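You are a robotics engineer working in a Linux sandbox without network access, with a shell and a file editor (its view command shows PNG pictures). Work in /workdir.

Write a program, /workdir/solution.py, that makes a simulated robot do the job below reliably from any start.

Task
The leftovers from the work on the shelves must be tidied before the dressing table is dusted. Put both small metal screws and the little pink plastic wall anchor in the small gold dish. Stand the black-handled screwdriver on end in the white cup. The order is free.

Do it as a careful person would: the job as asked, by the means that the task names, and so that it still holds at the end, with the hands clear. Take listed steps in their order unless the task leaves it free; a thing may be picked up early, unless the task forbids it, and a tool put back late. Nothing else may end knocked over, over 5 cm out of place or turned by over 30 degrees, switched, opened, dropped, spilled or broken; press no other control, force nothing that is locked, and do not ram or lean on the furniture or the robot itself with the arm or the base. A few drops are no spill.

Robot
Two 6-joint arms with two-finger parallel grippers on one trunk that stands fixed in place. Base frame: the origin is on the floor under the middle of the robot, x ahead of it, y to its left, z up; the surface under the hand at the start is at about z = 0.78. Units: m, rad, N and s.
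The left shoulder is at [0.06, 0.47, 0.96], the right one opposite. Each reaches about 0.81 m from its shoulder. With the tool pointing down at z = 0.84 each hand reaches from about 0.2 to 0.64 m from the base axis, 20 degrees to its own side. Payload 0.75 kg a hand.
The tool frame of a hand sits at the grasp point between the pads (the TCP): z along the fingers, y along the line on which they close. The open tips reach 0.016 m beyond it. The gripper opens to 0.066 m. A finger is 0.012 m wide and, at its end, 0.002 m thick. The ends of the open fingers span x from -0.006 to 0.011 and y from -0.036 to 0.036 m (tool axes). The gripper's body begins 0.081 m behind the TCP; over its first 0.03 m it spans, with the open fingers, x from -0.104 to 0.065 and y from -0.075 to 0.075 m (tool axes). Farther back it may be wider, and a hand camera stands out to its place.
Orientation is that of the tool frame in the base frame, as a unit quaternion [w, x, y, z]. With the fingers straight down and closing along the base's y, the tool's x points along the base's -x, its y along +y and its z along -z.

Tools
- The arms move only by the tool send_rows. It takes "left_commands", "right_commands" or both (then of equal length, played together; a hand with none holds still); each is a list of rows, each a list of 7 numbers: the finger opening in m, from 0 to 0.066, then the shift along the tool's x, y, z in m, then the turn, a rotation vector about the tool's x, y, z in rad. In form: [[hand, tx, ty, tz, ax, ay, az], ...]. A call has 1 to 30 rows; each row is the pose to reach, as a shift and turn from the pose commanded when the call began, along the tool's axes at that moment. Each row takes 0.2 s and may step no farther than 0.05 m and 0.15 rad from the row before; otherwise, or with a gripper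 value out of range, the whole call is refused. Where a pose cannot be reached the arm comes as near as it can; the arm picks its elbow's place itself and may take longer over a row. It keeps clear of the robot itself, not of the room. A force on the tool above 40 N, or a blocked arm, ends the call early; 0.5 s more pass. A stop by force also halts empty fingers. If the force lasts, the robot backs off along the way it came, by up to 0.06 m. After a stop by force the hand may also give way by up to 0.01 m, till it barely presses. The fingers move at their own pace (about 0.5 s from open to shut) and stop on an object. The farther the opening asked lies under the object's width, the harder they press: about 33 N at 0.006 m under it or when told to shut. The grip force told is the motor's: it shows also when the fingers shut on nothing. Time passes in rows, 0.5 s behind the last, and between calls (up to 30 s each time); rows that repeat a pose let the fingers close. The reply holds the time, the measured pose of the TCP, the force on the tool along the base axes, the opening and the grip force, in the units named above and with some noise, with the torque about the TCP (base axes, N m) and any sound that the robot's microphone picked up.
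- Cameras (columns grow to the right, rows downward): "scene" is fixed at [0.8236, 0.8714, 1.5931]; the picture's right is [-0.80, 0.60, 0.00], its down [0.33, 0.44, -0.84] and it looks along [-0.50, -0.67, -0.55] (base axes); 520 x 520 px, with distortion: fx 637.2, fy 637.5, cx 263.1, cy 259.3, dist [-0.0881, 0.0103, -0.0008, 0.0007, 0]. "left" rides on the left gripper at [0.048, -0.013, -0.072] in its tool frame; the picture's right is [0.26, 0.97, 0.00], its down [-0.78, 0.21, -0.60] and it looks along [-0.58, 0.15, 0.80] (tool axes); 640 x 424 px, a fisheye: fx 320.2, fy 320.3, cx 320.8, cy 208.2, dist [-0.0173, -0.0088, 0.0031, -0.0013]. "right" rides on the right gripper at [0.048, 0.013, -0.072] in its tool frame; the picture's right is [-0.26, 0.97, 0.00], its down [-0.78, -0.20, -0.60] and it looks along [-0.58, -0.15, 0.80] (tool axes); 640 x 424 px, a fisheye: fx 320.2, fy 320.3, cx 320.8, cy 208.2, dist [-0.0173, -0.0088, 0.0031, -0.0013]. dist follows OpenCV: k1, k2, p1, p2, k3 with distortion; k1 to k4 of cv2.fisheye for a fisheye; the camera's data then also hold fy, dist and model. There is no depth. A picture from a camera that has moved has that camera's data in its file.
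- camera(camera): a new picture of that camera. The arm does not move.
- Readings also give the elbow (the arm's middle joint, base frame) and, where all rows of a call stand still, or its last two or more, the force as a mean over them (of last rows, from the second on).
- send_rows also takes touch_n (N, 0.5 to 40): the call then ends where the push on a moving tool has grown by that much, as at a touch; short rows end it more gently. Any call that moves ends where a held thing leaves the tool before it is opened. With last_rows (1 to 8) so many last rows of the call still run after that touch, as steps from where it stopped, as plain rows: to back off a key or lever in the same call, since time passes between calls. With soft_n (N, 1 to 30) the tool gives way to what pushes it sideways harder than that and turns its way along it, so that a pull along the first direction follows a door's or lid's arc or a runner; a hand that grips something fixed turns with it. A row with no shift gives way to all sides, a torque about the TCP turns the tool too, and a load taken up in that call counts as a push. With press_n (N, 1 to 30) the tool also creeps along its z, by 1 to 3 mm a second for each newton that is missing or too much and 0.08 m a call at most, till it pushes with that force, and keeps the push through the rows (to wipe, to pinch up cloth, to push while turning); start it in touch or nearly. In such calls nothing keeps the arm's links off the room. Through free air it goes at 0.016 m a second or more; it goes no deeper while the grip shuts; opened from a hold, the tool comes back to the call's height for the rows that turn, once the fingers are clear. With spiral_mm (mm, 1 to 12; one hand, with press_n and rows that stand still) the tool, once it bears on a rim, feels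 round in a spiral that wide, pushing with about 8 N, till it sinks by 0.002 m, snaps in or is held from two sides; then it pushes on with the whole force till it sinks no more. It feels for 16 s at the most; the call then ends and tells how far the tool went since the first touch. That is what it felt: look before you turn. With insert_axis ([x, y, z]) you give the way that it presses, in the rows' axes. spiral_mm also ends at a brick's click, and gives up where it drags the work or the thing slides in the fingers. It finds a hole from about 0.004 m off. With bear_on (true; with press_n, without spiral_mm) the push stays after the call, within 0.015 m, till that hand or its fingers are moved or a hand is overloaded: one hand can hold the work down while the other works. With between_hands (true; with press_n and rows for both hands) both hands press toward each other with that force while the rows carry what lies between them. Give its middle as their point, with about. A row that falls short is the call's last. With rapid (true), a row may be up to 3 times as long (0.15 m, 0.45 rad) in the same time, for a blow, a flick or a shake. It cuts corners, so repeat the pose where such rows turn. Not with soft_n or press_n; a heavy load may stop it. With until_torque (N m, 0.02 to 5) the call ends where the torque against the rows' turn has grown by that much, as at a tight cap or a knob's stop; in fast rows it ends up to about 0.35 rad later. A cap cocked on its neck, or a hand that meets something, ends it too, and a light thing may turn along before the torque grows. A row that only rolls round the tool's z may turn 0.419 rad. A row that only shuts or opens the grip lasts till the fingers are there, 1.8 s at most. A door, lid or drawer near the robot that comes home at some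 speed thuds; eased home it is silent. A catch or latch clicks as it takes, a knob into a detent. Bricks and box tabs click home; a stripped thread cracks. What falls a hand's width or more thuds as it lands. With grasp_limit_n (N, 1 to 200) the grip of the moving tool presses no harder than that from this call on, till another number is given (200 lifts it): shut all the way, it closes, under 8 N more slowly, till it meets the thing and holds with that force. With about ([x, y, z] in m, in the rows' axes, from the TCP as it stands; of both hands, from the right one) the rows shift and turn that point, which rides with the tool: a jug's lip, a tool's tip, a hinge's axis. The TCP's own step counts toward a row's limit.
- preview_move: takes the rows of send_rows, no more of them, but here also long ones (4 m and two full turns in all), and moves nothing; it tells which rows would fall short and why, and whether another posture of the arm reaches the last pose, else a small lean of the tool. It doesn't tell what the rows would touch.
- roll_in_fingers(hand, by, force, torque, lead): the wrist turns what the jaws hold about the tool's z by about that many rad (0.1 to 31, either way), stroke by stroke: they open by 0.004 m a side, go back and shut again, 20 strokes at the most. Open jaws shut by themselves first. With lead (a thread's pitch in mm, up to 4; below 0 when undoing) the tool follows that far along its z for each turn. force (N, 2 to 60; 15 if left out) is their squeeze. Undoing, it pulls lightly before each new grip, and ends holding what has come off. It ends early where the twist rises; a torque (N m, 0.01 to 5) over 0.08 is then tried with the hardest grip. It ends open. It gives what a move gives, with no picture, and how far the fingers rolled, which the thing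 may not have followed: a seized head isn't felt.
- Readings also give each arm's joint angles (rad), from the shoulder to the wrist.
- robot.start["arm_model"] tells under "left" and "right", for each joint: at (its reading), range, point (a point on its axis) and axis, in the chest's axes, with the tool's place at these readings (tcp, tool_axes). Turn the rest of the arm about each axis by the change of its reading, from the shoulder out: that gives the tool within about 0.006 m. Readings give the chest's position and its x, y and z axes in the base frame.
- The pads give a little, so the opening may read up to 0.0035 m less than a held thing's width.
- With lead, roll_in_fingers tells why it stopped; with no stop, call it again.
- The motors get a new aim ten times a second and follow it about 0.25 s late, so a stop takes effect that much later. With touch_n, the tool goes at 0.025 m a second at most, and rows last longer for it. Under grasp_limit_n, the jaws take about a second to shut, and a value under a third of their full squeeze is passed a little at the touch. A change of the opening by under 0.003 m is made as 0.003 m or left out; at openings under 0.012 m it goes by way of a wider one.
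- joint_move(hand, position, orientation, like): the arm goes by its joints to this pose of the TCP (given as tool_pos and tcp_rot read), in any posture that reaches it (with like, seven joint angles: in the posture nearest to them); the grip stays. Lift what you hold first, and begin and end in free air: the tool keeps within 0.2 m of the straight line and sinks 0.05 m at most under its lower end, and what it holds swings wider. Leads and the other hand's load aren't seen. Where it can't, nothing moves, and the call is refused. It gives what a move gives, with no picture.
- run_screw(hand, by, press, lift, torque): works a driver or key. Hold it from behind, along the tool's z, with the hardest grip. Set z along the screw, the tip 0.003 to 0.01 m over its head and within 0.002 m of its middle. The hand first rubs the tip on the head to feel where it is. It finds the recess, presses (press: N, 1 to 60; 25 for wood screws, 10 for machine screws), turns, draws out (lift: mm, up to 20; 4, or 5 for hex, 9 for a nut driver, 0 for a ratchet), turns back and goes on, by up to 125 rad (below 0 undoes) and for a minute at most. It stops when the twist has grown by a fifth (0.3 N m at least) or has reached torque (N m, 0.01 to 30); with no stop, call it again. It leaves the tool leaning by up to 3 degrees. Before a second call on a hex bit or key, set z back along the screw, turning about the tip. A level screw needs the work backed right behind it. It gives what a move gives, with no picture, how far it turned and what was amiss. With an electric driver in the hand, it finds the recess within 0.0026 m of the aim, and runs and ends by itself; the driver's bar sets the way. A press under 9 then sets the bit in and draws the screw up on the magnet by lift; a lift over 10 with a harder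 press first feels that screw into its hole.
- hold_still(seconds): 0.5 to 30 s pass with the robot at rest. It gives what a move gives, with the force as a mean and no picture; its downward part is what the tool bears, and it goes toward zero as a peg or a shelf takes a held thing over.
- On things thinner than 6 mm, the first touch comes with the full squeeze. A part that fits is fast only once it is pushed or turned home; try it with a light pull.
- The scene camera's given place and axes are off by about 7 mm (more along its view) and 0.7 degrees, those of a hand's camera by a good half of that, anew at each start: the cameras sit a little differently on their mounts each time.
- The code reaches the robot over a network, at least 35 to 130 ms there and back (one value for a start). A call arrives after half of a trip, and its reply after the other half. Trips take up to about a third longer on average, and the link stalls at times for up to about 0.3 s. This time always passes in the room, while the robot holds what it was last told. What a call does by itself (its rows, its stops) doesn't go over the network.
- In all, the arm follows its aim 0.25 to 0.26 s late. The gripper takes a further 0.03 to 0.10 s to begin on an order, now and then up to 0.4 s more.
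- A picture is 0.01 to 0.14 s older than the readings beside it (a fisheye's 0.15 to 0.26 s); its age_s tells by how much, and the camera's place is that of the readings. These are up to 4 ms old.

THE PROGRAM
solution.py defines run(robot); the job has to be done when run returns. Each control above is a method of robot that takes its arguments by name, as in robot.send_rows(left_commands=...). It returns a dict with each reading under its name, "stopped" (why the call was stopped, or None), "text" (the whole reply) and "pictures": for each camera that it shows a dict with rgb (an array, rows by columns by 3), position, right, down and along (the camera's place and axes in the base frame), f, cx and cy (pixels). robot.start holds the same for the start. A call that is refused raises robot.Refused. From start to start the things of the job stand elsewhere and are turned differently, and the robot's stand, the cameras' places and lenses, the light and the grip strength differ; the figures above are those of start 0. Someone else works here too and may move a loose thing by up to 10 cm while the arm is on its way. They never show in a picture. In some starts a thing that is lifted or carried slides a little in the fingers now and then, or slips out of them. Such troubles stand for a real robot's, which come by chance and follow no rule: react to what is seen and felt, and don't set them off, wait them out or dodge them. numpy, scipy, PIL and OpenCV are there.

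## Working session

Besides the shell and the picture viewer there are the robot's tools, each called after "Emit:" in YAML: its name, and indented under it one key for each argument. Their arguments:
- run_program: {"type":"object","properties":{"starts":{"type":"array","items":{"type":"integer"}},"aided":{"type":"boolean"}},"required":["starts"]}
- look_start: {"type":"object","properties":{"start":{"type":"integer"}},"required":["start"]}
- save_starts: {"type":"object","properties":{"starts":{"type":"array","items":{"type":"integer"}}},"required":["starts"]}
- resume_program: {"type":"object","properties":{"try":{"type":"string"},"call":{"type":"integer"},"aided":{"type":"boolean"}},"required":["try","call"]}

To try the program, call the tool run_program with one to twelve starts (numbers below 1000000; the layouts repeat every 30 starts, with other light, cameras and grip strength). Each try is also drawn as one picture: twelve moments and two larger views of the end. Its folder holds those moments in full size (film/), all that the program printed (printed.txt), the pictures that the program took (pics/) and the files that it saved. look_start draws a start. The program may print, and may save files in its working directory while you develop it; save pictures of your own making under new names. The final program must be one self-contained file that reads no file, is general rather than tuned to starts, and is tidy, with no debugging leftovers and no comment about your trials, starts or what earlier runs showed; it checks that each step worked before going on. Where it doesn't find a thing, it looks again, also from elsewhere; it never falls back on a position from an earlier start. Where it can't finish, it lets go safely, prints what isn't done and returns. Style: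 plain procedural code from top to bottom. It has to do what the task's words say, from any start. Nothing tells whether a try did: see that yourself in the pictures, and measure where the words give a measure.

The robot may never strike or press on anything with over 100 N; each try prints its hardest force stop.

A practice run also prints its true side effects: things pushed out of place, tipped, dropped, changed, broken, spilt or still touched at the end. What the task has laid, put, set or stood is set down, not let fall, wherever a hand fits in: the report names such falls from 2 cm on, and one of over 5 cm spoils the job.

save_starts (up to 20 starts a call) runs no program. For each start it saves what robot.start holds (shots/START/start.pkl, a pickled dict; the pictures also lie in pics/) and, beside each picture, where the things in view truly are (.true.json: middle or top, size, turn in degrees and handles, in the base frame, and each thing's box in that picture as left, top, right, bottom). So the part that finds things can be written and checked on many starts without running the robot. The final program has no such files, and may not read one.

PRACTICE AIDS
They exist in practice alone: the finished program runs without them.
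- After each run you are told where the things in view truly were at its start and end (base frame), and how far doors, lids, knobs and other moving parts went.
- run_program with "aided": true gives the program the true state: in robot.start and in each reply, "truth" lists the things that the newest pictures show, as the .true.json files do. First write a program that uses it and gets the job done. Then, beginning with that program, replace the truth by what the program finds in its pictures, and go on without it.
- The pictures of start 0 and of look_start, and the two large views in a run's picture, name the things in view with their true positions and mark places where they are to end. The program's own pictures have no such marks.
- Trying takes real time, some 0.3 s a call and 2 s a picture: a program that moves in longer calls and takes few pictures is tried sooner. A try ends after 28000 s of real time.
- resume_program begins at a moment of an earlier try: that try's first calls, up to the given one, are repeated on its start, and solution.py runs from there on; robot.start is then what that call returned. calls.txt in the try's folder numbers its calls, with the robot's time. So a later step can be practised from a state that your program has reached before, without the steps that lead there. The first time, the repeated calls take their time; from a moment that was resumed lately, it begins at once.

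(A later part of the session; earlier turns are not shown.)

```bash
cd /workdir; ls; wc -l src/*.py dev/*; cat dev/build.sh; ls tries 2>/dev/null | tail -30
```

```text
dev
pics
runs
shots
solution.py
src
src_v1
src_v2
start0
view
      212 src/10_head.py
      120 src/20_motion.py
      203 src/30_camera.py
      309 src/40_find.py
      120 src/50_map.py
      308 src/60_plan.py
      414 src/70_job.py
       95 dev/ba.py
       21 dev/ba2.py
       41 dev/base.py
       51 dev/brief.py
        1 dev/build.sh
      258 dev/cases_009_start60.pkl
      277 dev/cases_010_start72.pkl
       24 dev/cover.py
   635939 dev/dishset.pkl
       25 dev/dishset.py
       27 dev/e1.py
       16 dev/e2.py
       25 dev/e3.py
       16 dev/e4.py
       10 dev/ed.py
       26 dev/fit1.py
       21 dev/force_drop.py
       43 dev/geo.py
       27 dev/gripview.py
       28 dev/layout.py
       38 dev/lib.py
       14 dev/mont.py
       14 dev/objs.py
        6 dev/odd.py
       28 dev/off1.py
       17 dev/off10.py
       19 dev/off11.py
       20 dev/off12.py
       22 dev/off13.py
       18 dev/off14.py
       24 dev/off15.py
       43 dev/off16.py
       13 dev/off17.py
       14 dev/off18.py
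       23 dev/off19.py
       13 dev/off2.py
       31 dev/off20.py
       15 dev/off21.py
       18 dev/off22.py
       18 dev/off23.py
       11 dev/off24.py
       15 dev/off25.py
       16 dev/off26.py
       16 dev/off3.py
       72 dev/off4.py
       16 dev/off5.py
       23 dev/off6.py
        6 dev/off7.py
       16 dev/off8.py
       12 dev/off9.py
       18 dev/pnp0.py
       32 dev/rec.py
       17 dev/rect.py
       12 dev/summ.py
       38 dev/tipfit.py
       28 dev/tips.py
       17 dev/tips2.py
   639430 total
cd /workdir; cat src/*.py dev/rec.py > solution.py; python -m py_compile solution.py; rm -rf __pycache__
```

```bash
cd /workdir; cat src/10_head.py src/20_motion.py src/30_camera.py
```

```text
"""Put two screws and a wall anchor in the gold dish and stand the screwdriver in the cup.

The hands look over the table, and the program calibrates wrists and cameras from those
pictures. Each thing is then picked with a grasp that keeps clear of its neighbours, and set
down by touch. All lengths are in metres and all angles in radians.
"""
import itertools

import cv2
import numpy as np
from scipy import ndimage
from scipy.optimize import least_squares
from scipy.spatial.transform import Rotation

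HANDS = ("left", "right")
TABLE = 0.78
UP = np.array([0.0, 0.0, 1.0])

# The robot.
JOINTS = [0, 1, 3, 4, 5, 6]
PLAY = np.array([0.002, 0.017, 0.0065, 0.002, 0.0025, 0.002])  # how far each joint trails
STRETCHED = 0.85  # the elbow's angle below which the arm is hard to place
STIFFNESS = 2500.0  # N/m
OPEN = 0.066
TIP = np.array([0.0025, 0.0, 0.016])  # middle of the fingers' ends, in the tool frame
NO_LOAD = np.zeros((0, 3))
STAND_FRONT, STAND_TOP = 0.18, 0.915

# Poses of the left hand as x, y, z and yaw, pitch, roll in degrees; the right hand mirrors them.
REST = (0.25, 0.42, 1.08, 0, 0, 0)
SURVEY = ((0.24, 0.30, 1.04, 0, -5, 0), (0.22, 0.06, 1.04, 10, -5, 0),
          (0.32, 0.04, 1.02, -10, 0, 12), (0.43, 0.07, 1.00, 0, 15, 12),
          (0.50, 0.12, 1.00, -90, 12, -15), (0.53, 0.23, 1.00, -125, -5, -15),
          (0.38, 0.33, 1.02, -55, 0, -15), (0.33, 0.06, 1.00, 55, -5, 15))

# The things.
COUNT = {"dish": 1, "cup": 1, "driver": 1, "screw": 2, "anchor": 1}
GOAL = {"screw": "dish", "anchor": "dish", "driver": "cup"}
PART_LENGTH = {"screw": 0.037, "anchor": 0.026}
PART_AXIS = 0.003
DISH_RADIUS, DISH_HEIGHT, DISH_FLOOR_RADIUS, DISH_FLOOR = 0.040, 0.024, 0.023, 0.003
CUP_RADIUS, CUP_BORE, CUP_HEIGHT, CUP_FLOOR = 0.042, 0.0375, 0.105, 0.006
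HANDLE_LENGTH, HANDLE_RADIUS = 0.092, 0.0115
DRIVER_AHEAD = 0.132  # from the middle of the handle to the tip
CLOTH_HEIGHT = 0.022
CARVED_HEIGHT = {"dish": (-1.0, 0.1), "cup": (-1.0, 0.15), "driver": (0.005, 0.048),
                 "screw": (-1.0, 0.031), "anchor": (-1.0, 0.031)}  # what the map may show there
KEEP_OFF = {"dish": -0.005, "cup": 0.002, "driver": 0.01}  # what is seen nearer is part of these

# Grasps to choose from: the opening; skews, pitches and rolls in degrees; places along the thing.
# The later sets of each are for tight spots.
PART_GRASPS = (
    (0.021, range(-30, 31, 10), range(-32, 49, 8), (-5, 0, 5), (-0.005, 0.0, 0.005)),
    (0.024, range(-45, 46, 15), range(-32, 49, 8), (-5, 0, 5), (-0.01, 0.0, 0.01)),
    (0.015, range(-24, 25, 12), range(-32, 57, 8), range(-27, 28, 9), (-0.008, 0.0, 0.008)))
DRIVER_GRASPS = (
    (0.042, (-6, 0, 6), range(-30, 41, 5), (-9, -5, 0, 5, 9), (-0.02, -0.012, -0.004)),
    (0.034, (-10, 0, 10), range(-45, 46, 15), range(-27, 28, 9), (-0.03, -0.012, 0.006, 0.022)))
ROOMY, NARROW, TIGHT = 0.006, 0.002, -0.002  # room round a grasp, by the cautious map

# Sliding the dish or the cup aside: the opening, the way before the touch and the most in all.
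PUSH_OPENING, PUSH_RUN_UP, PUSH_LIMIT = 0.03, 0.013, 0.04

# The part of the table that is searched and mapped: x from, x to, y from, y to.
AREA = (0.14, 0.72, -0.56, 0.52)
EDGE_STRIP = 0.27  # up to this x, what is not table in a picture is taken for its front edge
PIXEL = 0.001
CELL = 0.004
MARGIN = 0.02  # room kept while travelling
CARRY_HEIGHT, EMPTY_HEIGHT = 0.05, 0.14  # the least heights at which the tool travels


# ---------------------------------------------------------------- geometry

def turn(vector):
    """Rotation matrix (or matrices) of a rotation vector."""
    return Rotation.from_rotvec(vector).as_matrix()


def turn_vector(matrix):
    return Rotation.from_matrix(matrix).as_rotvec()


def unit(vector):
    return vector / np.linalg.norm(vector, axis=-1, keepdims=True)


def heading(yaw):
    return np.stack([np.cos(yaw), np.sin(yaw), 0.0 * yaw], axis=-1)


def at_height(place, height):
    return np.array([place[0], place[1], TABLE + height])


def tool_axes(yaw, pitch=0.0, roll=0.0):
    """Fingers down with the tool's -x along yaw; pitch swings the fingers toward that side."""
    angles = np.stack(np.broadcast_arrays(yaw, np.pi - pitch, roll), axis=-1)
    return Rotation.from_euler("ZYX", angles).as_matrix()


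def combinations(*choices):
    """One array for each list of choices, which together hold every combination."""
    return np.array(list(itertools.product(*choices)), float).T


# ---------------------------------------------------------------- the arms

def new_arm(start, hand):
    model = start["arm_model"][hand]
    chest = np.array(start["chest position"])
    axes = np.array(start["chest axes"]).T
    return {
        "at": np.array(model["at"])[JOINTS],
        "range": np.array(model["range"])[JOINTS],
        "points": np.array(model["point"])[JOINTS] @ axes.T + chest,
        "axes": unit(np.array(model["axis"])[JOINTS] @ axes.T),
        "tcp": axes @ model["tcp"] + chest,
        "tool": Rotation.from_matrix(axes @ np.array(model["tool_axes"]).T).as_matrix(),
        "offsets": np.zeros(6),
        "shift": np.zeros(3),
        "trail": np.zeros(6),
        "opening": OPEN,
        "load": NO_LOAD,
    }


def chain(arm, angles):
    """Tool places, tool axes, joint axes and joint places for rows of joint angles."""
    angles = np.atleast_2d(angles)
    rotation = np.tile(np.eye(3), (len(angles), 1, 1))
    shift = np.zeros((len(angles), 3))
    axes, points = [], []
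    for joint, (axis, point) in enumerate(zip(arm["axes"], arm["points"])):
        axes.append(rotation @ axis)
        points.append(rotation @ point + shift)
        rotation = rotation @ turn(np.outer(angles[:, joint] - arm["at"][joint], axis))
        shift = points[-1] - rotation @ point
    return (rotation @ arm["tcp"] + shift, rotation @ arm["tool"],
            np.stack(axes, axis=1), np.stack(points, axis=1))


def tool_poses(arm, readings):
    """Where the tool really is at these joint readings, by the calibration."""
    places, axes, _, _ = chain(arm, readings + arm["offsets"])
    return places + arm["shift"], axes


def solve(arm, places, axes, near=None):
    """Joint readings for tool poses, and whether each is reached with room to spare."""
    places = np.atleast_2d(places) - arm["shift"]
    axes = np.reshape(axes, (-1, 3, 3))
    if near is None:
        angles = np.tile([arm["at"][0], 0.2, 1.4, 0.0, 1.2, 0.0], (len(places), 1))
        was, goal = arm["tcp"] - arm["points"][0], places - 0.2 * axes[:, :, 2] - arm["points"][0]
        swing = np.arctan2(goal[:, 1], goal[:, 0]) - np.arctan2(was[1], was[0])
        angles[:, 0] += swing * arm["axes"][0, 2]
        _, tool, joint_axes, _ = chain(arm, angles)
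        twist = turn_vector(axes @ tool.transpose(0, 2, 1))
        angles[:, 5] += np.sum(twist * joint_axes[:, 5], axis=1)
    else:
        angles = np.broadcast_to(near + arm["offsets"], (len(places), 6)).copy()
    for _ in range(25):
        tcp, tool, joint_axes, points = chain(arm, angles)
        error = np.hstack([places - tcp, 0.2 * turn_vector(axes @ tool.transpose(0, 2, 1))])
        if np.abs(error).max() < 1e-5:
            break
        jacobian = np.concatenate([np.cross(joint_axes, tcp[:, None] - points),
                                   0.2 * joint_axes], axis=2)
        step = np.linalg.solve(jacobian @ jacobian.transpose(0, 2, 1) + 1e-4 * np.eye(6),
                               jacobian @ error[:, :, None])[:, :, 0]
        angles += step / np.maximum(1.0, np.abs(step).max(axis=1, keepdims=True) / 0.4)
        angles[:, 2] = np.maximum(angles[:, 2], 0.3)
    if near is None:
        flipped = angles[:, 4] < 0
        angles[flipped, 3:] = angles[flipped, 3:] * [1, -1, 1] + [np.pi, 0, np.pi]
        angles[:, 3:] = (angles[:, 3:] + np.pi) % (2 * np.pi) - np.pi
    angles -= arm["offsets"]
    inside = (angles > arm["range"][:, 0] + 0.1) & (angles < arm["range"][:, 1] - 0.1)
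    bent = (angles[:, 2] > 0.45) & (angles[:, 4] > 0.3) & (np.abs(angles[:, 3]) < 2.0)
    return angles, (np.abs(error).max(axis=1) < 5e-4) & inside.all(axis=1) & bent


def finger_sections(opening, side):
    """Corners of a finger's cross-sections, from its end to its root, in the tool frame."""
    sections = []
    for back in np.arange(0.0, 0.1, 0.008):
        half = min(0.005 + 0.36 * back, 0.027)
        inner = opening / 2 + 0.1 * min(back, 0.06)
        outer = opening / 2 + min(0.002 + 0.45 * back, 0.027)
        sections.append([TIP + [x, side * y, -back] for x in (-half, half) for y in (inner, outer)])
    return np.array(sections)


def box_points(low, high, step):
    spans = [np.linspace(a, b, int(np.ceil((b - a) / step)) + 1) for a, b in zip(low, high)]
    return combinations(*spans).T


def finger_points(opening):
    sections = np.vstack([finger_sections(opening, side) for side in (-1, 1)])
    faces = [(1 - part) * sections[:, 1] + part * sections[:, 3] for part in (0.25, 0.5, 0.75)]
    return np.vstack([sections.reshape(-1, 3), *faces])


def body_points():
    """Points that outline the fingers' rail, the camera, the bracket opposite and the wrist."""
    return np.vstack([box_points([-0.03, -0.077, -0.081], [0.03, 0.077, -0.081], 0.016),
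                      box_points([-0.03, -0.077, -0.105], [0.03, 0.077, -0.105], 0.031),
                      box_points([0.04, -0.025, -0.1], [0.067, 0.025, -0.07], 0.03),
                      box_points([-0.106, -0.025, -0.14], [-0.05, 0.025, -0.083], 0.029),
                      box_points([-0.04, -0.04, -0.2], [0.04, 0.04, -0.13], 0.04)])

# ---------------------------------------------------------------- moving

def other(hand):
    return HANDS[hand == "left"]


def joints(world, hand):
    return np.array(world["readings"][hand + "_joint angles"])[JOINTS]


def pose(world, hand):
    places, axes = tool_poses(world["arms"][hand], joints(world, hand))
    return places[0], axes[0]


def send(world, hand, rows):
    """Returns whether the rows ran to their end."""
    robot = world["robot"]
    try:
        world["readings"] = robot.send_rows(**{hand + "_commands": np.array(rows).tolist()})
    except robot.Refused as refusal:
        print("A move was refused:", refusal)
        return False
    return world["readings"]["stopped"] is None


def set_opening(world, hand, opening):
    world["arms"][hand]["opening"] = opening
    send(world, hand, [[opening, 0, 0, 0, 0, 0, 0]] * 3)


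def shift_command(world, hand, lead, way, pace):
    """Change the commanded joint angles by lead at once, then by way at pace metres a row."""
    arm = world["arms"][hand]
    start = joints(world, hand) + arm["trail"]
    places, axes, _, _ = chain(arm, start + np.outer(np.linspace(0, 1, 11), way))
    length = np.linalg.norm(np.diff(places, axis=0), axis=1).max()
    angle = np.linalg.norm(turn_vector(axes[:-1].transpose(0, 2, 1) @ axes[1:]), axis=1).max()
    count = int(np.ceil(10 * max(length / pace, angle / 0.12, 0.01)))
    path = np.vstack([start, start + lead + np.outer(np.linspace(0, 1, count + 1), way)])
    places, axes, _, _ = chain(arm, path)
    for first in range(0, len(path) - 1, 24):
        rows = slice(first + 1, first + 25)
        shifts = (places[rows] - places[first]) @ axes[first]
        turns = turn_vector(axes[first].T @ axes[rows])
        if not send(world, hand, np.c_[np.full(len(shifts), arm["opening"]), shifts, turns]):
            return False
    return True


def stopped_by_friction(world, hand):
    """On a nearly straight arm the joints' friction alone reads as a level force at the limit."""
    return ("force" in str(world["readings"]["stopped"]) and joints(world, hand)[2] < STRETCHED
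            and abs(world["readings"][hand + "_force"][2]) < 12.0)


def drive(world, hand, goal, pace=0.035):
    """One move to the goal readings. Each joint is led by the play that friction gives it."""
    arm = world["arms"][hand]
    before = joints(world, hand)
    way = np.where(np.abs(goal - before) > 0.0012, goal - before, 0.0)
    trail = np.where(way == 0, arm["trail"], np.sign(way) * PLAY)
    finished = shift_command(world, hand, trail - arm["trail"], way, pace)
    moved = joints(world, hand) - before
    arm["trail"] = np.where(np.abs(moved) > 0.0025, np.sign(moved) * PLAY,
                            np.clip(trail + way - moved, -PLAY, PLAY)) * finished
    return finished or stopped_by_friction(world, hand)


def settle(world, hand, goal, tolerance, pace=0.035):
    """Move to the goal readings and correct until the tool is within the tolerance."""
    place, axes = (value[0] for value in tool_poses(world["arms"][hand], goal))
    for attempt in range(7):
        now_place, now_axes = pose(world, hand)
        miss = max(np.linalg.norm(now_place - place),
                   0.08 * np.linalg.norm(turn_vector(now_axes.T @ axes)))
        if miss < tolerance or attempt == 6:
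            note("settled", hand, attempt, miss * 1000)
            return miss < tolerance + 0.004
        if not drive(world, hand, goal, pace):
            return False


def go_straight(world, hand, place, axes, tolerance=0.0015, pace=0.012):
    """A short move to a nearby tool pose."""
    goal, reached = solve(world["arms"][hand], place, axes, joints(world, hand))
    found = tool_poses(world["arms"][hand], goal)[0][0]
    if not reached[0] and np.linalg.norm(found - place) > 0.002:
        return False
    return settle(world, hand, goal[0], tolerance, pace)


def lower_to_touch(world, hand, place, axes, lowest, yielding=False):
    """Creep down over the place until the tool bears on something, or to the height lowest.

    Returns whether it touched, and takes back the push that built up. A touch is a push beyond
    the joints' friction while the tool sinks no more; a yielding load is felt by the push alone.
    """
    arm = world["arms"][hand]
    step = 0.0017
    heights, forces, friction = [pose(world, hand)[0][2]], [0.0], [5.0]
    while heights[-1] > lowest + 0.0007 and len(heights) < 50:
        goal = solve(arm, [place[0], place[1], heights[-1] - step], axes, joints(world, hand))[0][0]
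        finished = drive(world, hand, goal)
        heights.append(pose(world, hand)[0][2])
        forces.append(world["readings"][hand + "_force"][2])
        push = np.array(forces[-2:]) - np.median(friction)
        stalled = heights[max(len(heights) - 3, 0)] - heights[-1] < 0.0009
        if not finished or (push.min() > 3.0 and push[-1] > 5.0 and (stalled or yielding)):
            note("touch", np.round(np.diff(heights) * 1000, 1).tolist(), forces)
            now = joints(world, hand)
            here, here_axes = pose(world, hand)
            eased = here + UP * np.clip(push[-1] / STIFFNESS, 0, 0.006)
            shift_command(world, hand, 0.0, solve(arm, eased, here_axes, now)[0][0] - now, 0.01)
            return True
        if heights[-2] - heights[-1] > 0.001:
            friction.append(forces[-1])
    note("no touch", np.round(np.diff(heights) * 1000, 1).tolist(), forces)
    return False

# ---------------------------------------------------------------- the hand cameras

def lens_angle(picture, angle):
    k, square = picture["dist"], angle * angle
    return 1 + square * (k[0] + square * (k[1] + square * (k[2] + square * k[3])))


def to_pixels(picture, points):
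    """Fisheye pixels of points given in the camera's own frame."""
    radius = np.hypot(points[..., 0], points[..., 1]) + 1e-9
    angle = np.minimum(np.arctan2(radius, points[..., 2]), 1.5)
    scale = angle * lens_angle(picture, angle) / radius
    return np.stack([picture["cx"] + picture["f"] * scale * points[..., 0],
                     picture["cy"] + picture["fy"] * scale * points[..., 1]], axis=-1)


def to_rays(picture, pixels):
    """Unit rays, in the camera's own frame, through fisheye pixels."""
    flat = (pixels - [picture["cx"], picture["cy"]]) / [picture["f"], picture["fy"]]
    radius = np.linalg.norm(flat, axis=-1, keepdims=True) + 1e-9
    angle = radius
    for _ in range(8):
        angle = radius / lens_angle(picture, angle)
    return np.concatenate([np.sin(angle) * flat / radius, np.cos(angle)], axis=-1)


def project(view, points):
    return to_pixels(view["picture"], (points - view["place"]) @ view["axes"])


def project_from_tool(arm, picture, points):
    return to_pixels(picture, (points - arm["camera_place"]) @ arm["camera_axes"])


def sample(image, pixels):
    pixels = pixels.astype(np.float32)
    return cv2.remap(image, pixels[..., 0], pixels[..., 1], cv2.INTER_LINEAR)


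def take_picture(world, hand):
    """A picture taken at rest, with the readings that go with it."""
    world["readings"] = world["robot"].hold_still(seconds=0.5)
    picture = world["robot"].camera(camera=hand)["pictures"][hand]
    axes = np.array([picture["right"], picture["down"], picture["along"]]).T
    return {"hand": hand, "picture": picture, "joints": joints(world, hand),
            "opening": world["readings"][hand + "_width"], "load": world["arms"][hand]["load"],
            "read_place": np.array(picture["position"]),
            "read_axes": Rotation.from_matrix(axes).as_matrix()}


def camera_poses(arm, views):
    """Calibrated camera places and axes of one hand's views.

    The third result is what must be added to a place seen in a view to steer there by the
    joint readings, which differ a little from the camera's reading.
    """
    readings = np.array([view["joints"] for view in views])
    read_tcp, read_tool, _, _ = chain(arm, readings)
    tcp, tool = tool_poses(arm, readings)
    correction = tool @ read_tool.transpose(0, 2, 1)
    seen_tool = np.array([view["read_axes"] for view in views]) @ arm["read_camera_axes"].T
    seen_tcp = np.array([view["read_place"] for view in views]) - seen_tool @ arm["read_camera_place"]
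    slack = np.einsum("nij,nj->ni", correction, read_tcp - seen_tcp)
    seen_tool = correction @ seen_tool
    return tcp - slack + seen_tool @ arm["camera_place"], seen_tool @ arm["camera_axes"], slack


def hand_mask(arm, view):
    """The pixels that the fingers and their load hide."""
    picture = view["picture"]
    mask = np.zeros(picture["rgb"].shape[:2], np.uint8)
    for side in (-1, 1):
        corners = project_from_tool(arm, picture, finger_sections(view["opening"], side))
        for pair in zip(corners[:-1], corners[1:]):
            cv2.fillConvexPoly(mask, cv2.convexHull(np.vstack(pair).round().astype(np.int32)), 1)
    for point in view["load"]:
        gripped = np.linalg.norm(point - view["load"][0]) < HANDLE_LENGTH
        radius = view["opening"] / 2 + 0.003 if gripped else 0.006
        size = picture["f"] * radius / np.linalg.norm(point - arm["camera_place"])
        cv2.circle(mask, project_from_tool(arm, picture, point).round().astype(int), int(size), 1, -1)
    return cv2.dilate(mask, np.ones((5, 5), np.uint8)) > 0


def develop(world, view):
    """Add the calibrated pose, the usable pixels and colours in which the table is white."""
    arm, picture = world["arms"][view["hand"]], view["picture"]
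    view["place"], view["axes"], view["slack"] = (value[0] for value in camera_poses(arm, [view]))
    rgb = cv2.GaussianBlur(picture["rgb"].astype(np.float32), (0, 0), 0.6)
    rows, columns = np.indices(rgb.shape[:2])
    usable = ~hand_mask(arm, view)
    usable &= np.hypot(columns - picture["cx"], rows - picture["cy"]) < 1.03 * picture["f"]
    light = rgb.mean(axis=2)
    white = np.median(rgb[usable & (light > 0.85 * np.percentile(light[usable], 85))], axis=0)
    view["colours"], view["usable"] = rgb / white, usable.astype(np.float32)
    return view


def look(world, hand):
    return develop(world, take_picture(world, hand))


# ---------------------------------------------------------------- calibration

def fit_camera_place(arm, views):
    """Find the camera's place on the hand from the outline of the open fingertips."""
    picture = views[0]["picture"]
    light = np.percentile([view["picture"]["rgb"].mean(axis=2) for view in views], 75, axis=0)
    light = np.minimum(light / np.percentile(light, 80), 0.8).astype(np.float32)
    light = cv2.GaussianBlur(light, (0, 0), 1.5)
    edges = (([-0.002, 0.0, 0.016], [0.007, 0.0, 0.016], [0, 0, 1]),
             ([-0.002, 0.0, 0.016], [-0.0135, 0.0034, -0.014], [-1, 0, 0]),
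             ([0.007, 0.0041, 0.016], [0.0132, 0.0168, -0.014], [1, 1, 0]))
    points, normals = [], []
    for side, (first, last, outward) in itertools.product((-1, 1), edges):
        line = (np.linspace(first, last, 8)[1:-1] + [0, OPEN / 2, 0]) * [1, side, 1]
        pixels = project_from_tool(arm, picture, line)
        outside = project_from_tool(arm, picture, line + 0.001 * np.array(outward) * [1, side, 1])
        normal = unit(pixels[-1] - pixels[0])[::-1] * [1, -1]
        points.append(line)
        normals.append(np.outer(np.sign((outside - pixels) @ normal), normal))
    points, normals = np.vstack(points), np.vstack(normals)
    for reach, step, width in ((0.015, 0.001, 2.5), (0.0012, 0.0002, 1.5)):
        places = arm["camera_place"] + box_points([-reach] * 3, [reach] * 3, step + 1e-9)
        pixels = to_pixels(picture, (points - places[:, None]) @ arm["camera_axes"])
        contrast = sample(light, pixels + width * normals) - sample(light, pixels - width * normals)
        arm["camera_place"] = places[contrast.mean(axis=1).argmax()]


def match_features(world, views):
    """Rows of: first view, second view, ray in the first, ray in the second."""
    sift = cv2.SIFT_create(1200, contrastThreshold=0.02)
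    features = []
    for view in views:
        mask = cv2.erode(develop(world, view)["usable"].astype(np.uint8), np.ones((11, 11)))
        grey = cv2.cvtColor(view["picture"]["rgb"], cv2.COLOR_RGB2GRAY)
        spots, marks = sift.detectAndCompute(grey, mask)
        if len(spots) > 2:
            rays = to_rays(view["picture"], np.array([spot.pt for spot in spots]) - 0.25)
            features.append((len(features), rays, np.sqrt(marks / marks.sum(axis=1, keepdims=True))))
        else:
            features.append((len(features), None, None))
    matches = [np.zeros((0, 8))]
    for (a, rays_a, marks_a), (b, rays_b, marks_b) in itertools.combinations(features, 2):
        if rays_a is None or rays_b is None:
            continue
        distance = np.sqrt(np.maximum(2 - 2 * marks_a @ marks_b.T, 0))
        partner, ranked = distance.argmin(axis=1), np.partition(distance, 1, axis=1)
        good = ranked[:, 0] < 0.8 * ranked[:, 1]
        good &= distance.argmin(axis=0)[partner] == np.arange(len(partner))
        matches.append(np.c_[np.tile([a, b], (good.sum(), 1)), rays_a[good], rays_b[partner[good]]])
    return np.vstack(matches)


def calibrate(world, views):
    """Fit the joints' offsets, the cameras' mounts and the arms' places to the views.

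    Matched features must lie on rays that meet. Returns whether enough of them do.
    """
    views = sorted(views, key=lambda view: HANDS.index(view["hand"]))
    own = {hand: [view for view in views if view["hand"] == hand] for hand in HANDS}
    tips = {}
    for hand, arm in world["arms"].items():
        tcp, tool, _, _ = chain(arm, [view["joints"] for view in own[hand]])
        places = np.array([view["read_place"] for view in own[hand]]) - tcp
        axes = tool.transpose(0, 2, 1) @ np.array([view["read_axes"] for view in own[hand]])
        arm["read_camera_place"] = arm["camera_place"] = np.einsum("nji,nj->i", tool, places) / len(tcp)
        arm["read_camera_axes"] = arm["camera_axes"] = Rotation.from_matrix(axes).mean().as_matrix()
        fit_camera_place(arm, own[hand])
        tips[hand] = (TIP - arm["camera_place"]) @ arm["camera_axes"]
    matches = match_features(world, views)
    spread = np.tile([0.018, 0.009, 0.009] + [0.045] * 3 + [0.006] * 3 + [0.0015] * 3, 2)

    def misses(values):
        poses = []
        for hand, part in zip(HANDS, (values * spread).reshape(2, 12)):
            arm = world["arms"][hand]
            arm["offsets"], arm["shift"] = part[:6], part[9:]
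            arm["camera_axes"] = arm["read_camera_axes"] @ turn(part[6:9])
            arm["camera_place"] = TIP - arm["camera_axes"] @ tips[hand]
            poses.append(camera_poses(arm, own[hand]))
        places, axes, _ = (np.concatenate(pair) for pair in zip(*poses))
        a, b = matches[:, 0].astype(int), matches[:, 1].astype(int)
        ray_a = np.einsum("nij,nj->ni", axes[a], matches[:, 2:5])
        ray_b = np.einsum("nij,nj->ni", axes[b], matches[:, 5:8])
        across_a, across_b = (np.cross(places[b] - places[a], ray) for ray in (ray_a, ray_b))
        size = np.sqrt(np.sum(across_a ** 2 + across_b ** 2, axis=1)) + 1e-9
        return views[0]["picture"]["f"] * np.sum(across_a * ray_b, axis=1) / size

    def residuals(values, scale):
        miss = misses(values)
        return np.r_[scale * np.sign(miss) * np.sqrt(np.log1p((miss / scale) ** 2)), values]

    values = np.zeros(24)
    matches = matches[np.abs(misses(values)) < 70]
    for scale in (12.0, 4.0, 1.2):
        values = least_squares(residuals, values, args=(scale,), max_nfev=25).x
    miss = np.abs(misses(values))
    for view in views:
        develop(world, view)
    note('calibrated', np.sum(miss < 1.0), [np.round(a['offsets'] * 1000).tolist() for a in world['arms'].values()])
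    return np.sum(miss < 1.0) > 300
```

```bash
cd /workdir; cat src/40_find.py src/50_map.py
```

```text
# ---------------------------------------------------------------- finding things

def grid(area, step, height):
    x, y = np.meshgrid(np.arange(area[0], area[1], step), np.arange(area[2], area[3], step),
                       indexing="ij")
    return np.stack([x, y, np.full_like(x, TABLE + height)], axis=-1)


def around(place, reach):
    return place[0] - reach, place[0] + reach, place[1] - reach, place[1] + reach


def top_view(view, height, area=AREA, steepest=0.45):
    """The picture laid onto a level plane: the points, their colours and which are seen."""
    points = grid(area, PIXEL, height)
    pixels = project(view, points)
    seen = sample(view["usable"], pixels) > 0.99
    seen &= unit(view["place"] - points)[..., 2] > steepest
    return points, sample(view["colours"], pixels), seen


def tints(colours):
    """Lightness, redness and yellowness; the table has 1, 0 and 0."""
    light = colours.mean(axis=-1)
    scale = np.maximum(light, 0.3)
    return (light, (colours[..., 0] - colours[..., 1]) / scale,
            (colours[..., 0] - colours[..., 2]) / scale)


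def is_table(colours):
    light, red, yellow = tints(colours)
    return (light > 0.4) & (np.abs(red) < 0.06) & (np.abs(yellow) < 0.12)


def disc(size):
    return cv2.getStructuringElement(cv2.MORPH_ELLIPSE, (size, size))


def blobs(mask, least, most, margin):
    """Each connected patch with a fitting pixel count, as a window and the patch within it."""
    count, labels, stats, _ = cv2.connectedComponentsWithStats(mask.astype(np.uint8))
    for label in range(1, count):
        left, top, width, height, size = stats[label]
        if least <= size <= most:
            window = (slice(max(top - margin, 0), top + height + margin),
                      slice(max(left - margin, 0), left + width + margin))
            yield window, labels[window] == label


def border(patch, inner, outer):
    distance = ndimage.distance_transform_edt(~patch)
    return (distance > inner) & (distance <= outer)


def stick(points):
    """Middle, yaw, length and mean width of a long patch of points."""
    mean = points.mean(axis=0)
    axis = np.linalg.svd(points - mean, full_matrices=False)[2][0]
    along = (points - mean) @ axis
    across = (points - mean) @ np.cross(UP, axis)
    return (mean + axis * (along.min() + along.max()) / 2, np.arctan2(axis[1], axis[0]),
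            np.ptp(along) + PIXEL, np.sqrt(12) * across.std())


def sighting(kind, place, yaw, view, quality):
    weight = quality / np.linalg.norm(view["place"] - place) ** 2
    return {"kind": kind, "place": place, "yaw": yaw, "view": view, "weight": weight}


def see_parts(view, area=AREA):
    """Screws (thin and dark) and anchors (short and pink) that lie on the table."""
    points, colours, seen = top_view(view, PART_AXIS, area)
    light, red, yellow = tints(colours)
    dark = 1 - light / np.maximum(cv2.morphologyEx(light, cv2.MORPH_CLOSE, disc(13)), 0.05)
    grey = dark * (np.abs(yellow) < 0.2)
    pink = cv2.GaussianBlur(red, (0, 0), 0.8)
    table = is_table(colours)
    found = []
    for kind, signal, floor in (("screw", dark, 0.2), ("screw", grey, 0.36), ("anchor", pink, 0.04),
                                ("anchor", pink * (yellow < 2.5 * red), 0.05)):
        for window, patch in blobs((signal > floor) & seen, 45, 520, 8):
            level = np.percentile(signal[window][patch], 85)
            core = patch & (signal[window] > 0.45 * level)
            place, yaw, length, width = stick(points[window][core])
            if (not 0.75 < length / PART_LENGTH[kind] < 1.25
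                    or any(np.linalg.norm(one["place"] - place) < 0.006 for one in found)):
                continue
            redness, yellowness = red[window][core].mean(), yellow[window][core].mean()
            if kind == "screw":
                beyond = np.outer([-1, 1], length / 2 + np.arange(0.003, 0.009, 0.001))
                ends = tints(sample(view["colours"], project(view, place + beyond[..., None] * heading(yaw))))
                goes_on = ((ends[0] < 0.55) & (np.abs(ends[2]) < 0.2)).mean(axis=1).max() > 0.5
                fits = (0.002 < width < 0.008 and level > 0.3 and redness < 0.07
                        and abs(yellowness) < 0.16 and not goes_on)
            else:
                fits = (0.003 < width < 0.012 and level > 0.06 and yellowness < 2 * redness
                        and light[window][core].mean() > 0.5)
            whole = seen[window][border(core, 0, 2)].all()
            free = table[window][border(core, 3, 7) & seen[window]]
            if fits and whole and free.size and free.mean() > 0.7:
                found.append(sighting(kind, place, yaw, view, free.mean() ** 4))
    return found


def see_driver(view, area=AREA):
    """A black bar of the handle's size with a waist and a shaft at one end.

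    Its place is the middle of the handle, and its yaw points to the shaft.
    """
    points, colours, seen = top_view(view, HANDLE_RADIUS, area, steepest=0.33)
    light, red, _ = tints(colours)
    black = cv2.morphologyEx(((light < 0.36) & seen).astype(np.uint8), cv2.MORPH_OPEN, disc(9))
    found = []
    for window, patch in blobs(black, 1300, 3600, 10):
        place, yaw, length, width = stick(points[window][patch])
        if not (0.85 < length / HANDLE_LENGTH < 1.32 and 0.017 < width < 0.036
                and abs(red[window][patch].mean()) < 0.1
                and seen[window][border(patch, 0, 3)].mean() > 0.85):
            continue
        along = (points[window][patch] - place) @ heading(yaw)
        ahead, behind = (np.sum(np.abs(along - side * 0.034) < 0.006) for side in (1, -1))
        if min(ahead, behind) > 0.9 * max(ahead, behind):
            continue
        yaw += np.pi * (ahead > behind)
        strip = place + (np.arange(0.056, 0.1, 0.002)[:, None, None] * heading(yaw)
                         + np.arange(-0.008, 0.0085, 0.001)[:, None] * heading(yaw + np.pi / 2))
        pixels = project(view, strip)
        shown = sample(view["usable"], pixels).min(axis=1) > 0.99
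        profile = sample(view["colours"], pixels).mean(axis=2)[shown]
        if shown.sum() < 5 or np.median(np.ptp(profile, axis=1)) > 0.1:
            found.append(sighting("driver", place, yaw, view, 1.0))
    return found


def ring_kernel(inner, outer):
    steps = np.arange(-60, 61) * PIXEL
    radius = np.hypot(*np.meshgrid(steps, steps))
    ring = ((radius >= inner) & (radius < outer)).astype(np.float32)
    return ring / ring.sum()


def fit_rim(view, kind, place):
    """Fit the dish's or the cup's rim: its middle, and the shares of it found and in view.

    Outward, the dish's gold ends at the rim, and the cup's grey inside gives way to white.
    """
    radius, least = (DISH_RADIUS, 0.25) if kind == "dish" else (CUP_BORE, 0.06)
    spokes = heading(np.arange(72) * np.pi / 36)
    for reach in (0.008, 0.004, 0.003):
        radii = radius + np.arange(-reach - 0.0015, reach + 0.0016, 0.0005)
        pixels = project(view, place + spokes[:, None] * radii[:, None])
        light, _, yellow = tints(sample(view["colours"], pixels))
        profile = -np.clip(yellow / 0.35, 0, 1) if kind == "dish" else np.log(np.maximum(light, 0.22))
        rise = profile[:, 6:] - profile[:, :-6]
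        shown = sample(view["usable"], pixels).min(axis=1) > 0.99
        good = shown & (rise.max(axis=1) > least)
        if good.sum() < 12:
            return place, 0.0, shown.mean()
        edge = (place + spokes * radii[3 + rise.argmax(axis=1), None])[good, :2]
        fit = least_squares(lambda c: np.linalg.norm(edge - c, axis=1) - radius, place[:2],
                            loss="cauchy", f_scale=0.001, x_scale=0.001)
        place = np.r_[fit.x, place[2]]
    return place, np.sum(np.abs(fit.fun) < 0.002) / len(spokes), shown.mean()


def rim_is_gone(view, vessel):
    """Whether the view shows enough of where the rim was to tell that it is no longer there."""
    place, found, shown = fit_rim(view, vessel["kind"], vessel["place"])
    note("rim", vessel["kind"], found, shown, np.linalg.norm(place - vessel["place"]))
    return shown > 0.28 and (found < 0.45 * shown or np.linalg.norm(place - vessel["place"]) > 0.008)


def peaks(score, least, count):
    score = score.copy()
    for _ in range(count):
        row, column = np.unravel_index(score.argmax(), score.shape)
        if score[row, column] < least:
            return
        yield row, column
        score[max(row - 40, 0):row + 40, max(column - 40, 0):column + 40] = -1


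def see_dish(view, area=AREA):
    """A golden ring of the dish's size with nothing golden round it."""
    points, colours, seen = top_view(view, DISH_HEIGHT, area)
    _, red, yellow = tints(colours)
    gold = ((yellow > 0.2) & (red < 0.65 * yellow) & seen).astype(np.float32)
    shares = []
    for ring in (ring_kernel(0.026, DISH_RADIUS), ring_kernel(DISH_RADIUS, 0.05)):
        shown = cv2.filter2D(seen.astype(np.float32), -1, ring)
        shares.append(cv2.filter2D(gold, -1, ring) / np.maximum(shown, 0.4))
    found = []
    for spot in peaks(shares[0] - shares[1], 0.6, 2):
        place, share, _ = fit_rim(view, "dish", points[spot])
        if share > 0.36:
            found.append(sighting("dish", place, 0.0, view, share ** 2))
    return found


def see_cup(view, area=AREA):
    """A grey round opening inside a lighter rim, at the height of the cup."""
    if view["place"][2] < TABLE + CUP_HEIGHT + 0.05:
        return []
    points, colours, seen = top_view(view, CUP_HEIGHT, area, steepest=0.35)
    light, red, yellow = tints(colours)
    pale = seen & (light > 0.22) & (np.abs(red) < 0.14) & (np.abs(yellow) < 0.3)
    smooth = np.log(np.maximum(cv2.GaussianBlur(light, (0, 0), 1.2), 0.05))
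    slope = np.stack(np.gradient(smooth))
    slope *= cv2.erode(pale.astype(np.uint8), disc(5)) / (np.linalg.norm(slope, axis=0) + 0.015)
    ring = ring_kernel(CUP_BORE - 0.002, CUP_BORE + 0.002)
    outward = np.indices(ring.shape) - 60.0
    outward /= np.linalg.norm(outward, axis=0) + 1e-9
    score = sum(cv2.filter2D(part, -1, ring * way) for part, way in zip(slope, outward))
    found = []
    for spot in peaks(score, 0.25, 2):
        place, share, _ = fit_rim(view, "cup", points[spot])
        if share > 0.5:
            found.append(sighting("cup", place, 0.0, view, share ** 2))
    return found


def opening_view(view, vessel, height, radius):
    """A dish's or cup's inside, laid onto a level plane: points, tints and which of them count."""
    points, colours, seen = top_view(view, height, around(vessel["place"], 0.045))
    inside = np.linalg.norm((points - vessel["place"])[..., :2], axis=-1) < radius
    return points, *tints(colours), seen & inside


def count_lines(points):
    normals = heading(np.arange(0, np.pi, 0.06))
    count = 0
    while len(points):
        across = normals @ points.T
        support = (np.abs(across[:, :, None] - across[:, None]) < 0.0011).sum(axis=2)
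        note("line", support.max())
        if support.max() < 28:
            break
        angle, point = np.unravel_index(support.argmax(), support.shape)
        points = points[np.abs(across[angle] - across[angle, point]) > 0.004]
        count += 1
    return count


def count_in_dish(view, dish):
    """How many screws (dark lines) and anchors (a pink patch) show in the dish."""
    points, light, red, yellow, inside = opening_view(view, dish, DISH_FLOOR + PART_AXIS, 0.028)
    pink = inside & (red > 0.05) & (yellow < 2 * red) & (light > 0.35)
    dark = inside & (light < 0.7 * cv2.morphologyEx(light, cv2.MORPH_CLOSE, disc(15))) & (yellow < 0.5)
    note("dish areas", int(dark.sum()), int(pink.sum()), int(inside.sum()))
    return {"screw": count_lines(points[dark & ~ndimage.binary_dilation(pink)]),
            "anchor": int(pink.sum() > 50)}


def count_in_cup(view, cup):
    """One screwdriver if something black and thick rises through the cup's opening."""
    _, light, _, _, inside = opening_view(view, cup, CUP_HEIGHT, CUP_BORE)
    black = inside & (light < min(0.36, 0.6 * np.median(np.r_[light[inside], 0.5])))
    note("cup area", int(cv2.morphologyEx(black.astype(np.uint8), cv2.MORPH_OPEN, disc(9)).sum()))
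    return {"driver": int(cv2.morphologyEx(black.astype(np.uint8), cv2.MORPH_OPEN, disc(9)).sum() > 120)}


def handle_sits_right(arm, view):
    """Whether the picture is black all along where the held handle is thought to be."""
    core = np.linspace(arm["load"][1], arm["load"][7], 20)[:, None] + np.outer([-3, 3], [0, 0.001, 0])
    light = sample(view["colours"], project_from_tool(arm, view["picture"], core)).mean(axis=2)
    note("handle", np.mean(light < 0.4), np.percentile(light, 85))
    return np.mean(light < 0.4) > 0.85


def gather(sightings):
    """Merge sightings of the same thing from different views, the best supported first."""
    groups = []
    for one in sorted(sightings, key=lambda one: -one["weight"]):
        for group in groups:
            if (group[0]["kind"] == one["kind"] and abs(np.cos(group[0]["yaw"] - one["yaw"])) > 0.94
                    and np.linalg.norm(group[0]["place"] - one["place"]) < 0.012):
                group.append(one)
                break
        else:
            groups.append([one])
    things = []
    for group in groups:
        weights = np.array([one["weight"] for one in group])
        ways = np.array([heading(one["yaw"]) for one in group])
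        agree = np.sign(ways @ ways[0])
        way = (weights * agree) @ ways * np.sign(weights @ agree)
        things.append({"kind": group[0]["kind"], "yaw": np.arctan2(way[1], way[0]),
                       "place": np.average([one["place"] for one in group], axis=0, weights=weights),
                       "sightings": group, "contents": [], "tries": 0, "pushed": np.zeros(3)})
    return sorted(things, key=lambda thing: -len(thing["sightings"]))


def level(world, views):
    """Shift both arms' frames so that the small parts are seen on the table from every view."""
    parts = gather([one for view in views for one in see_parts(view)])
    slants, misses = [np.array([0.3])], [np.zeros(1)]
    for part in parts[:3]:
        places = np.array([one["place"] for one in part["sightings"]])
        rays = np.array([one["view"]["place"] for one in part["sightings"]]) - places
        slant = rays[:, :2] / rays[:, 2:]
        slants.append((slant - slant.mean(axis=0)).ravel())
        misses.append((places - places.mean(axis=0))[:, :2].ravel())
    slants, misses = np.concatenate(slants), np.concatenate(misses)
    for arm in world["arms"].values():
        arm["shift"] = arm["shift"] + UP * (slants @ misses) / (slants @ slants)
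    for view in views:
        develop(world, view)



# ---------------------------------------------------------------- what stands in the way

def carve(views):
    """Height of what stands on each cell: the column through which the views see no table."""
    heights = np.arange(1, 36) * CELL
    points = np.stack([grid(AREA, CELL, height) for height in heights], axis=2)
    clear, blocked = np.zeros((2, *points.shape[:3]))
    for view in views:
        colours = cv2.GaussianBlur(view["colours"], (0, 0), 1.0)
        light, _, yellow = tints(colours)
        table = is_table(colours)
        flat = np.dstack([table, table | (light > 0.25) & (yellow < -0.1), view["usable"] > 0])
        flat = cv2.morphologyEx(flat.astype(np.float32), cv2.MORPH_OPEN, disc(5))
        found = sample(flat, project(view, points).reshape(len(points), -1, 2))
        found = found.reshape(points.shape) > 0.5
        seen = found[..., 2] & (unit(view["place"] - points)[..., 2] > 0.3)
        through = np.where(heights > CLOTH_HEIGHT, found[..., 1], found[..., 0])
        clear += seen & through
        blocked += seen & ~through
    solid = ndimage.grey_closing(clear <= 0.2 * blocked, size=(1, 1, 9), mode="nearest")
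    tops = np.cumprod(solid, axis=2).sum(axis=2) * CELL
    tops[-3:] = heights[-1]
    return tops


def cell_of(points):
    return np.moveaxis((points - [AREA[0], AREA[2], TABLE]) / CELL, -1, 0)


def read_map(chart, points):
    return ndimage.map_coordinates(chart, cell_of(points)[:chart.ndim], order=1, mode="nearest")


def map_clutter(world):
    """Take the things of the job out of the carved heights; measure the room round the rest."""
    cells, tops = grid(AREA, CELL, 2 * CELL), world["tops"]
    for thing in world["things"]:
        tops[distance_to(thing, cells) < 0.007] = 0.0
    tops *= ndimage.binary_opening(tops, np.ones((2, 2)))
    world["bare"] = ndimage.distance_transform_edt(tops == 0, sampling=CELL)
    standing = (tops > 0) & (cells[..., 0] > EDGE_STRIP)
    solid = (np.arange(60) * CELL <= tops[..., None]) & standing[..., None]
    world["room"] = ndimage.distance_transform_edt(~solid, sampling=CELL) - CELL


def distance_to_line(points, first, last):
    way = last - first
    along = np.clip((points - first) @ way / (way @ way), 0, 1)
    return np.linalg.norm(points - first - along[..., None] * way, axis=-1)


def distance_to_corner(beside, above):
    return np.hypot(np.maximum(beside, 0), np.maximum(above, 0)) + np.minimum(
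        np.maximum(beside, above), 0)


def spine(thing):
    """Points along a screw, the anchor or the screwdriver, from one end to the other."""
    if thing["kind"] == "driver":
        span = np.linspace(-HANDLE_LENGTH / 2, DRIVER_AHEAD, 15)
    else:
        span = np.linspace(-0.5, 0.5, 4) * PART_LENGTH[thing["kind"]]
    return thing["place"] + np.outer(span, heading(thing["yaw"]))


def distance_to(thing, points):
    kind, place, way = thing["kind"], thing["place"], heading(thing["yaw"])
    if kind in PART_LENGTH:
        half = way * (PART_LENGTH[kind] / 2 - 0.002)
        return distance_to_line(points, place - half, place + half) - 0.004
    if kind == "driver":
        return np.minimum(distance_to_line(points, place - 0.038 * way, place + 0.038 * way) - 0.013,
                          distance_to_line(points, place, place + DRIVER_AHEAD * way) - 0.006)
    beside = np.linalg.norm(points[..., :2] - place[:2], axis=-1)
    above = points[..., 2] - place[2]
    distance = distance_to_corner(beside - (DISH_RADIUS if kind == "dish" else CUP_RADIUS), above)
    if kind == "cup" and thing["contents"]:
        return np.minimum(distance, distance_to_corner(beside - 0.075, np.abs(above - 0.04) - 0.04))
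    return distance


def room_at(world, points, ignored=()):
    """Distance from points to the clutter, the robot's stand and the things of the job."""
    room = np.minimum(read_map(world["room"], points),
                      distance_to_corner(points[..., 0] - STAND_FRONT, points[..., 2] - STAND_TOP))
    for thing in world["things"]:
        if not any(thing is other for other in ignored):
            room = np.minimum(room, distance_to(thing, points))
    return room


def clearance(world, hand, readings, opening, ignored=(), over_table=True):
    """The least room round the hand, its load and the forearm, for each row of readings.

    Unless over_table is set, the fingers and their load may touch the table.
    """
    arm = world["arms"][hand]
    places, axes, _, points = chain(arm, readings + arm["offsets"])
    body = body_points()
    outline = np.vstack([body, finger_points(opening), arm["load"]])
    outline = outline @ axes.transpose(0, 2, 1) + (places + arm["shift"])[:, None]
    forearm = np.linspace(points[:, 3], points[:, 4], 6, axis=1)
    lowest = outline[:, :None if over_table else len(body), 2].min(axis=1)
    return np.min([room_at(world, outline, ignored).min(axis=1), lowest - TABLE,
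                   room_at(world, forearm).min(axis=1) - 0.035], axis=0)


def slip_risk(world, places, axes, load):
    """How bad a slip of the load would be at these tool poses.

    It grows with the height, and with clutter or the table's edge near where the load would lie.
    """
    points = load @ axes.transpose(0, 2, 1) + places[:, None]
    toppling = unit((points[:, :1] - points[:, -1:]) * [1, 1, 0] + 1e-9)
    landing = points[:, -1:] + np.linalg.norm(load - load[-1], axis=1)[:, None] * toppling
    height = np.maximum(points[..., 2].mean(axis=1) - TABLE, 0.01)
    crowding = 1 - read_map(world["bare"], landing).min(axis=1) / (0.03 + 0.45 * height)
    return height * (1 + 12 * np.maximum(crowding, 0) ** 2)
```

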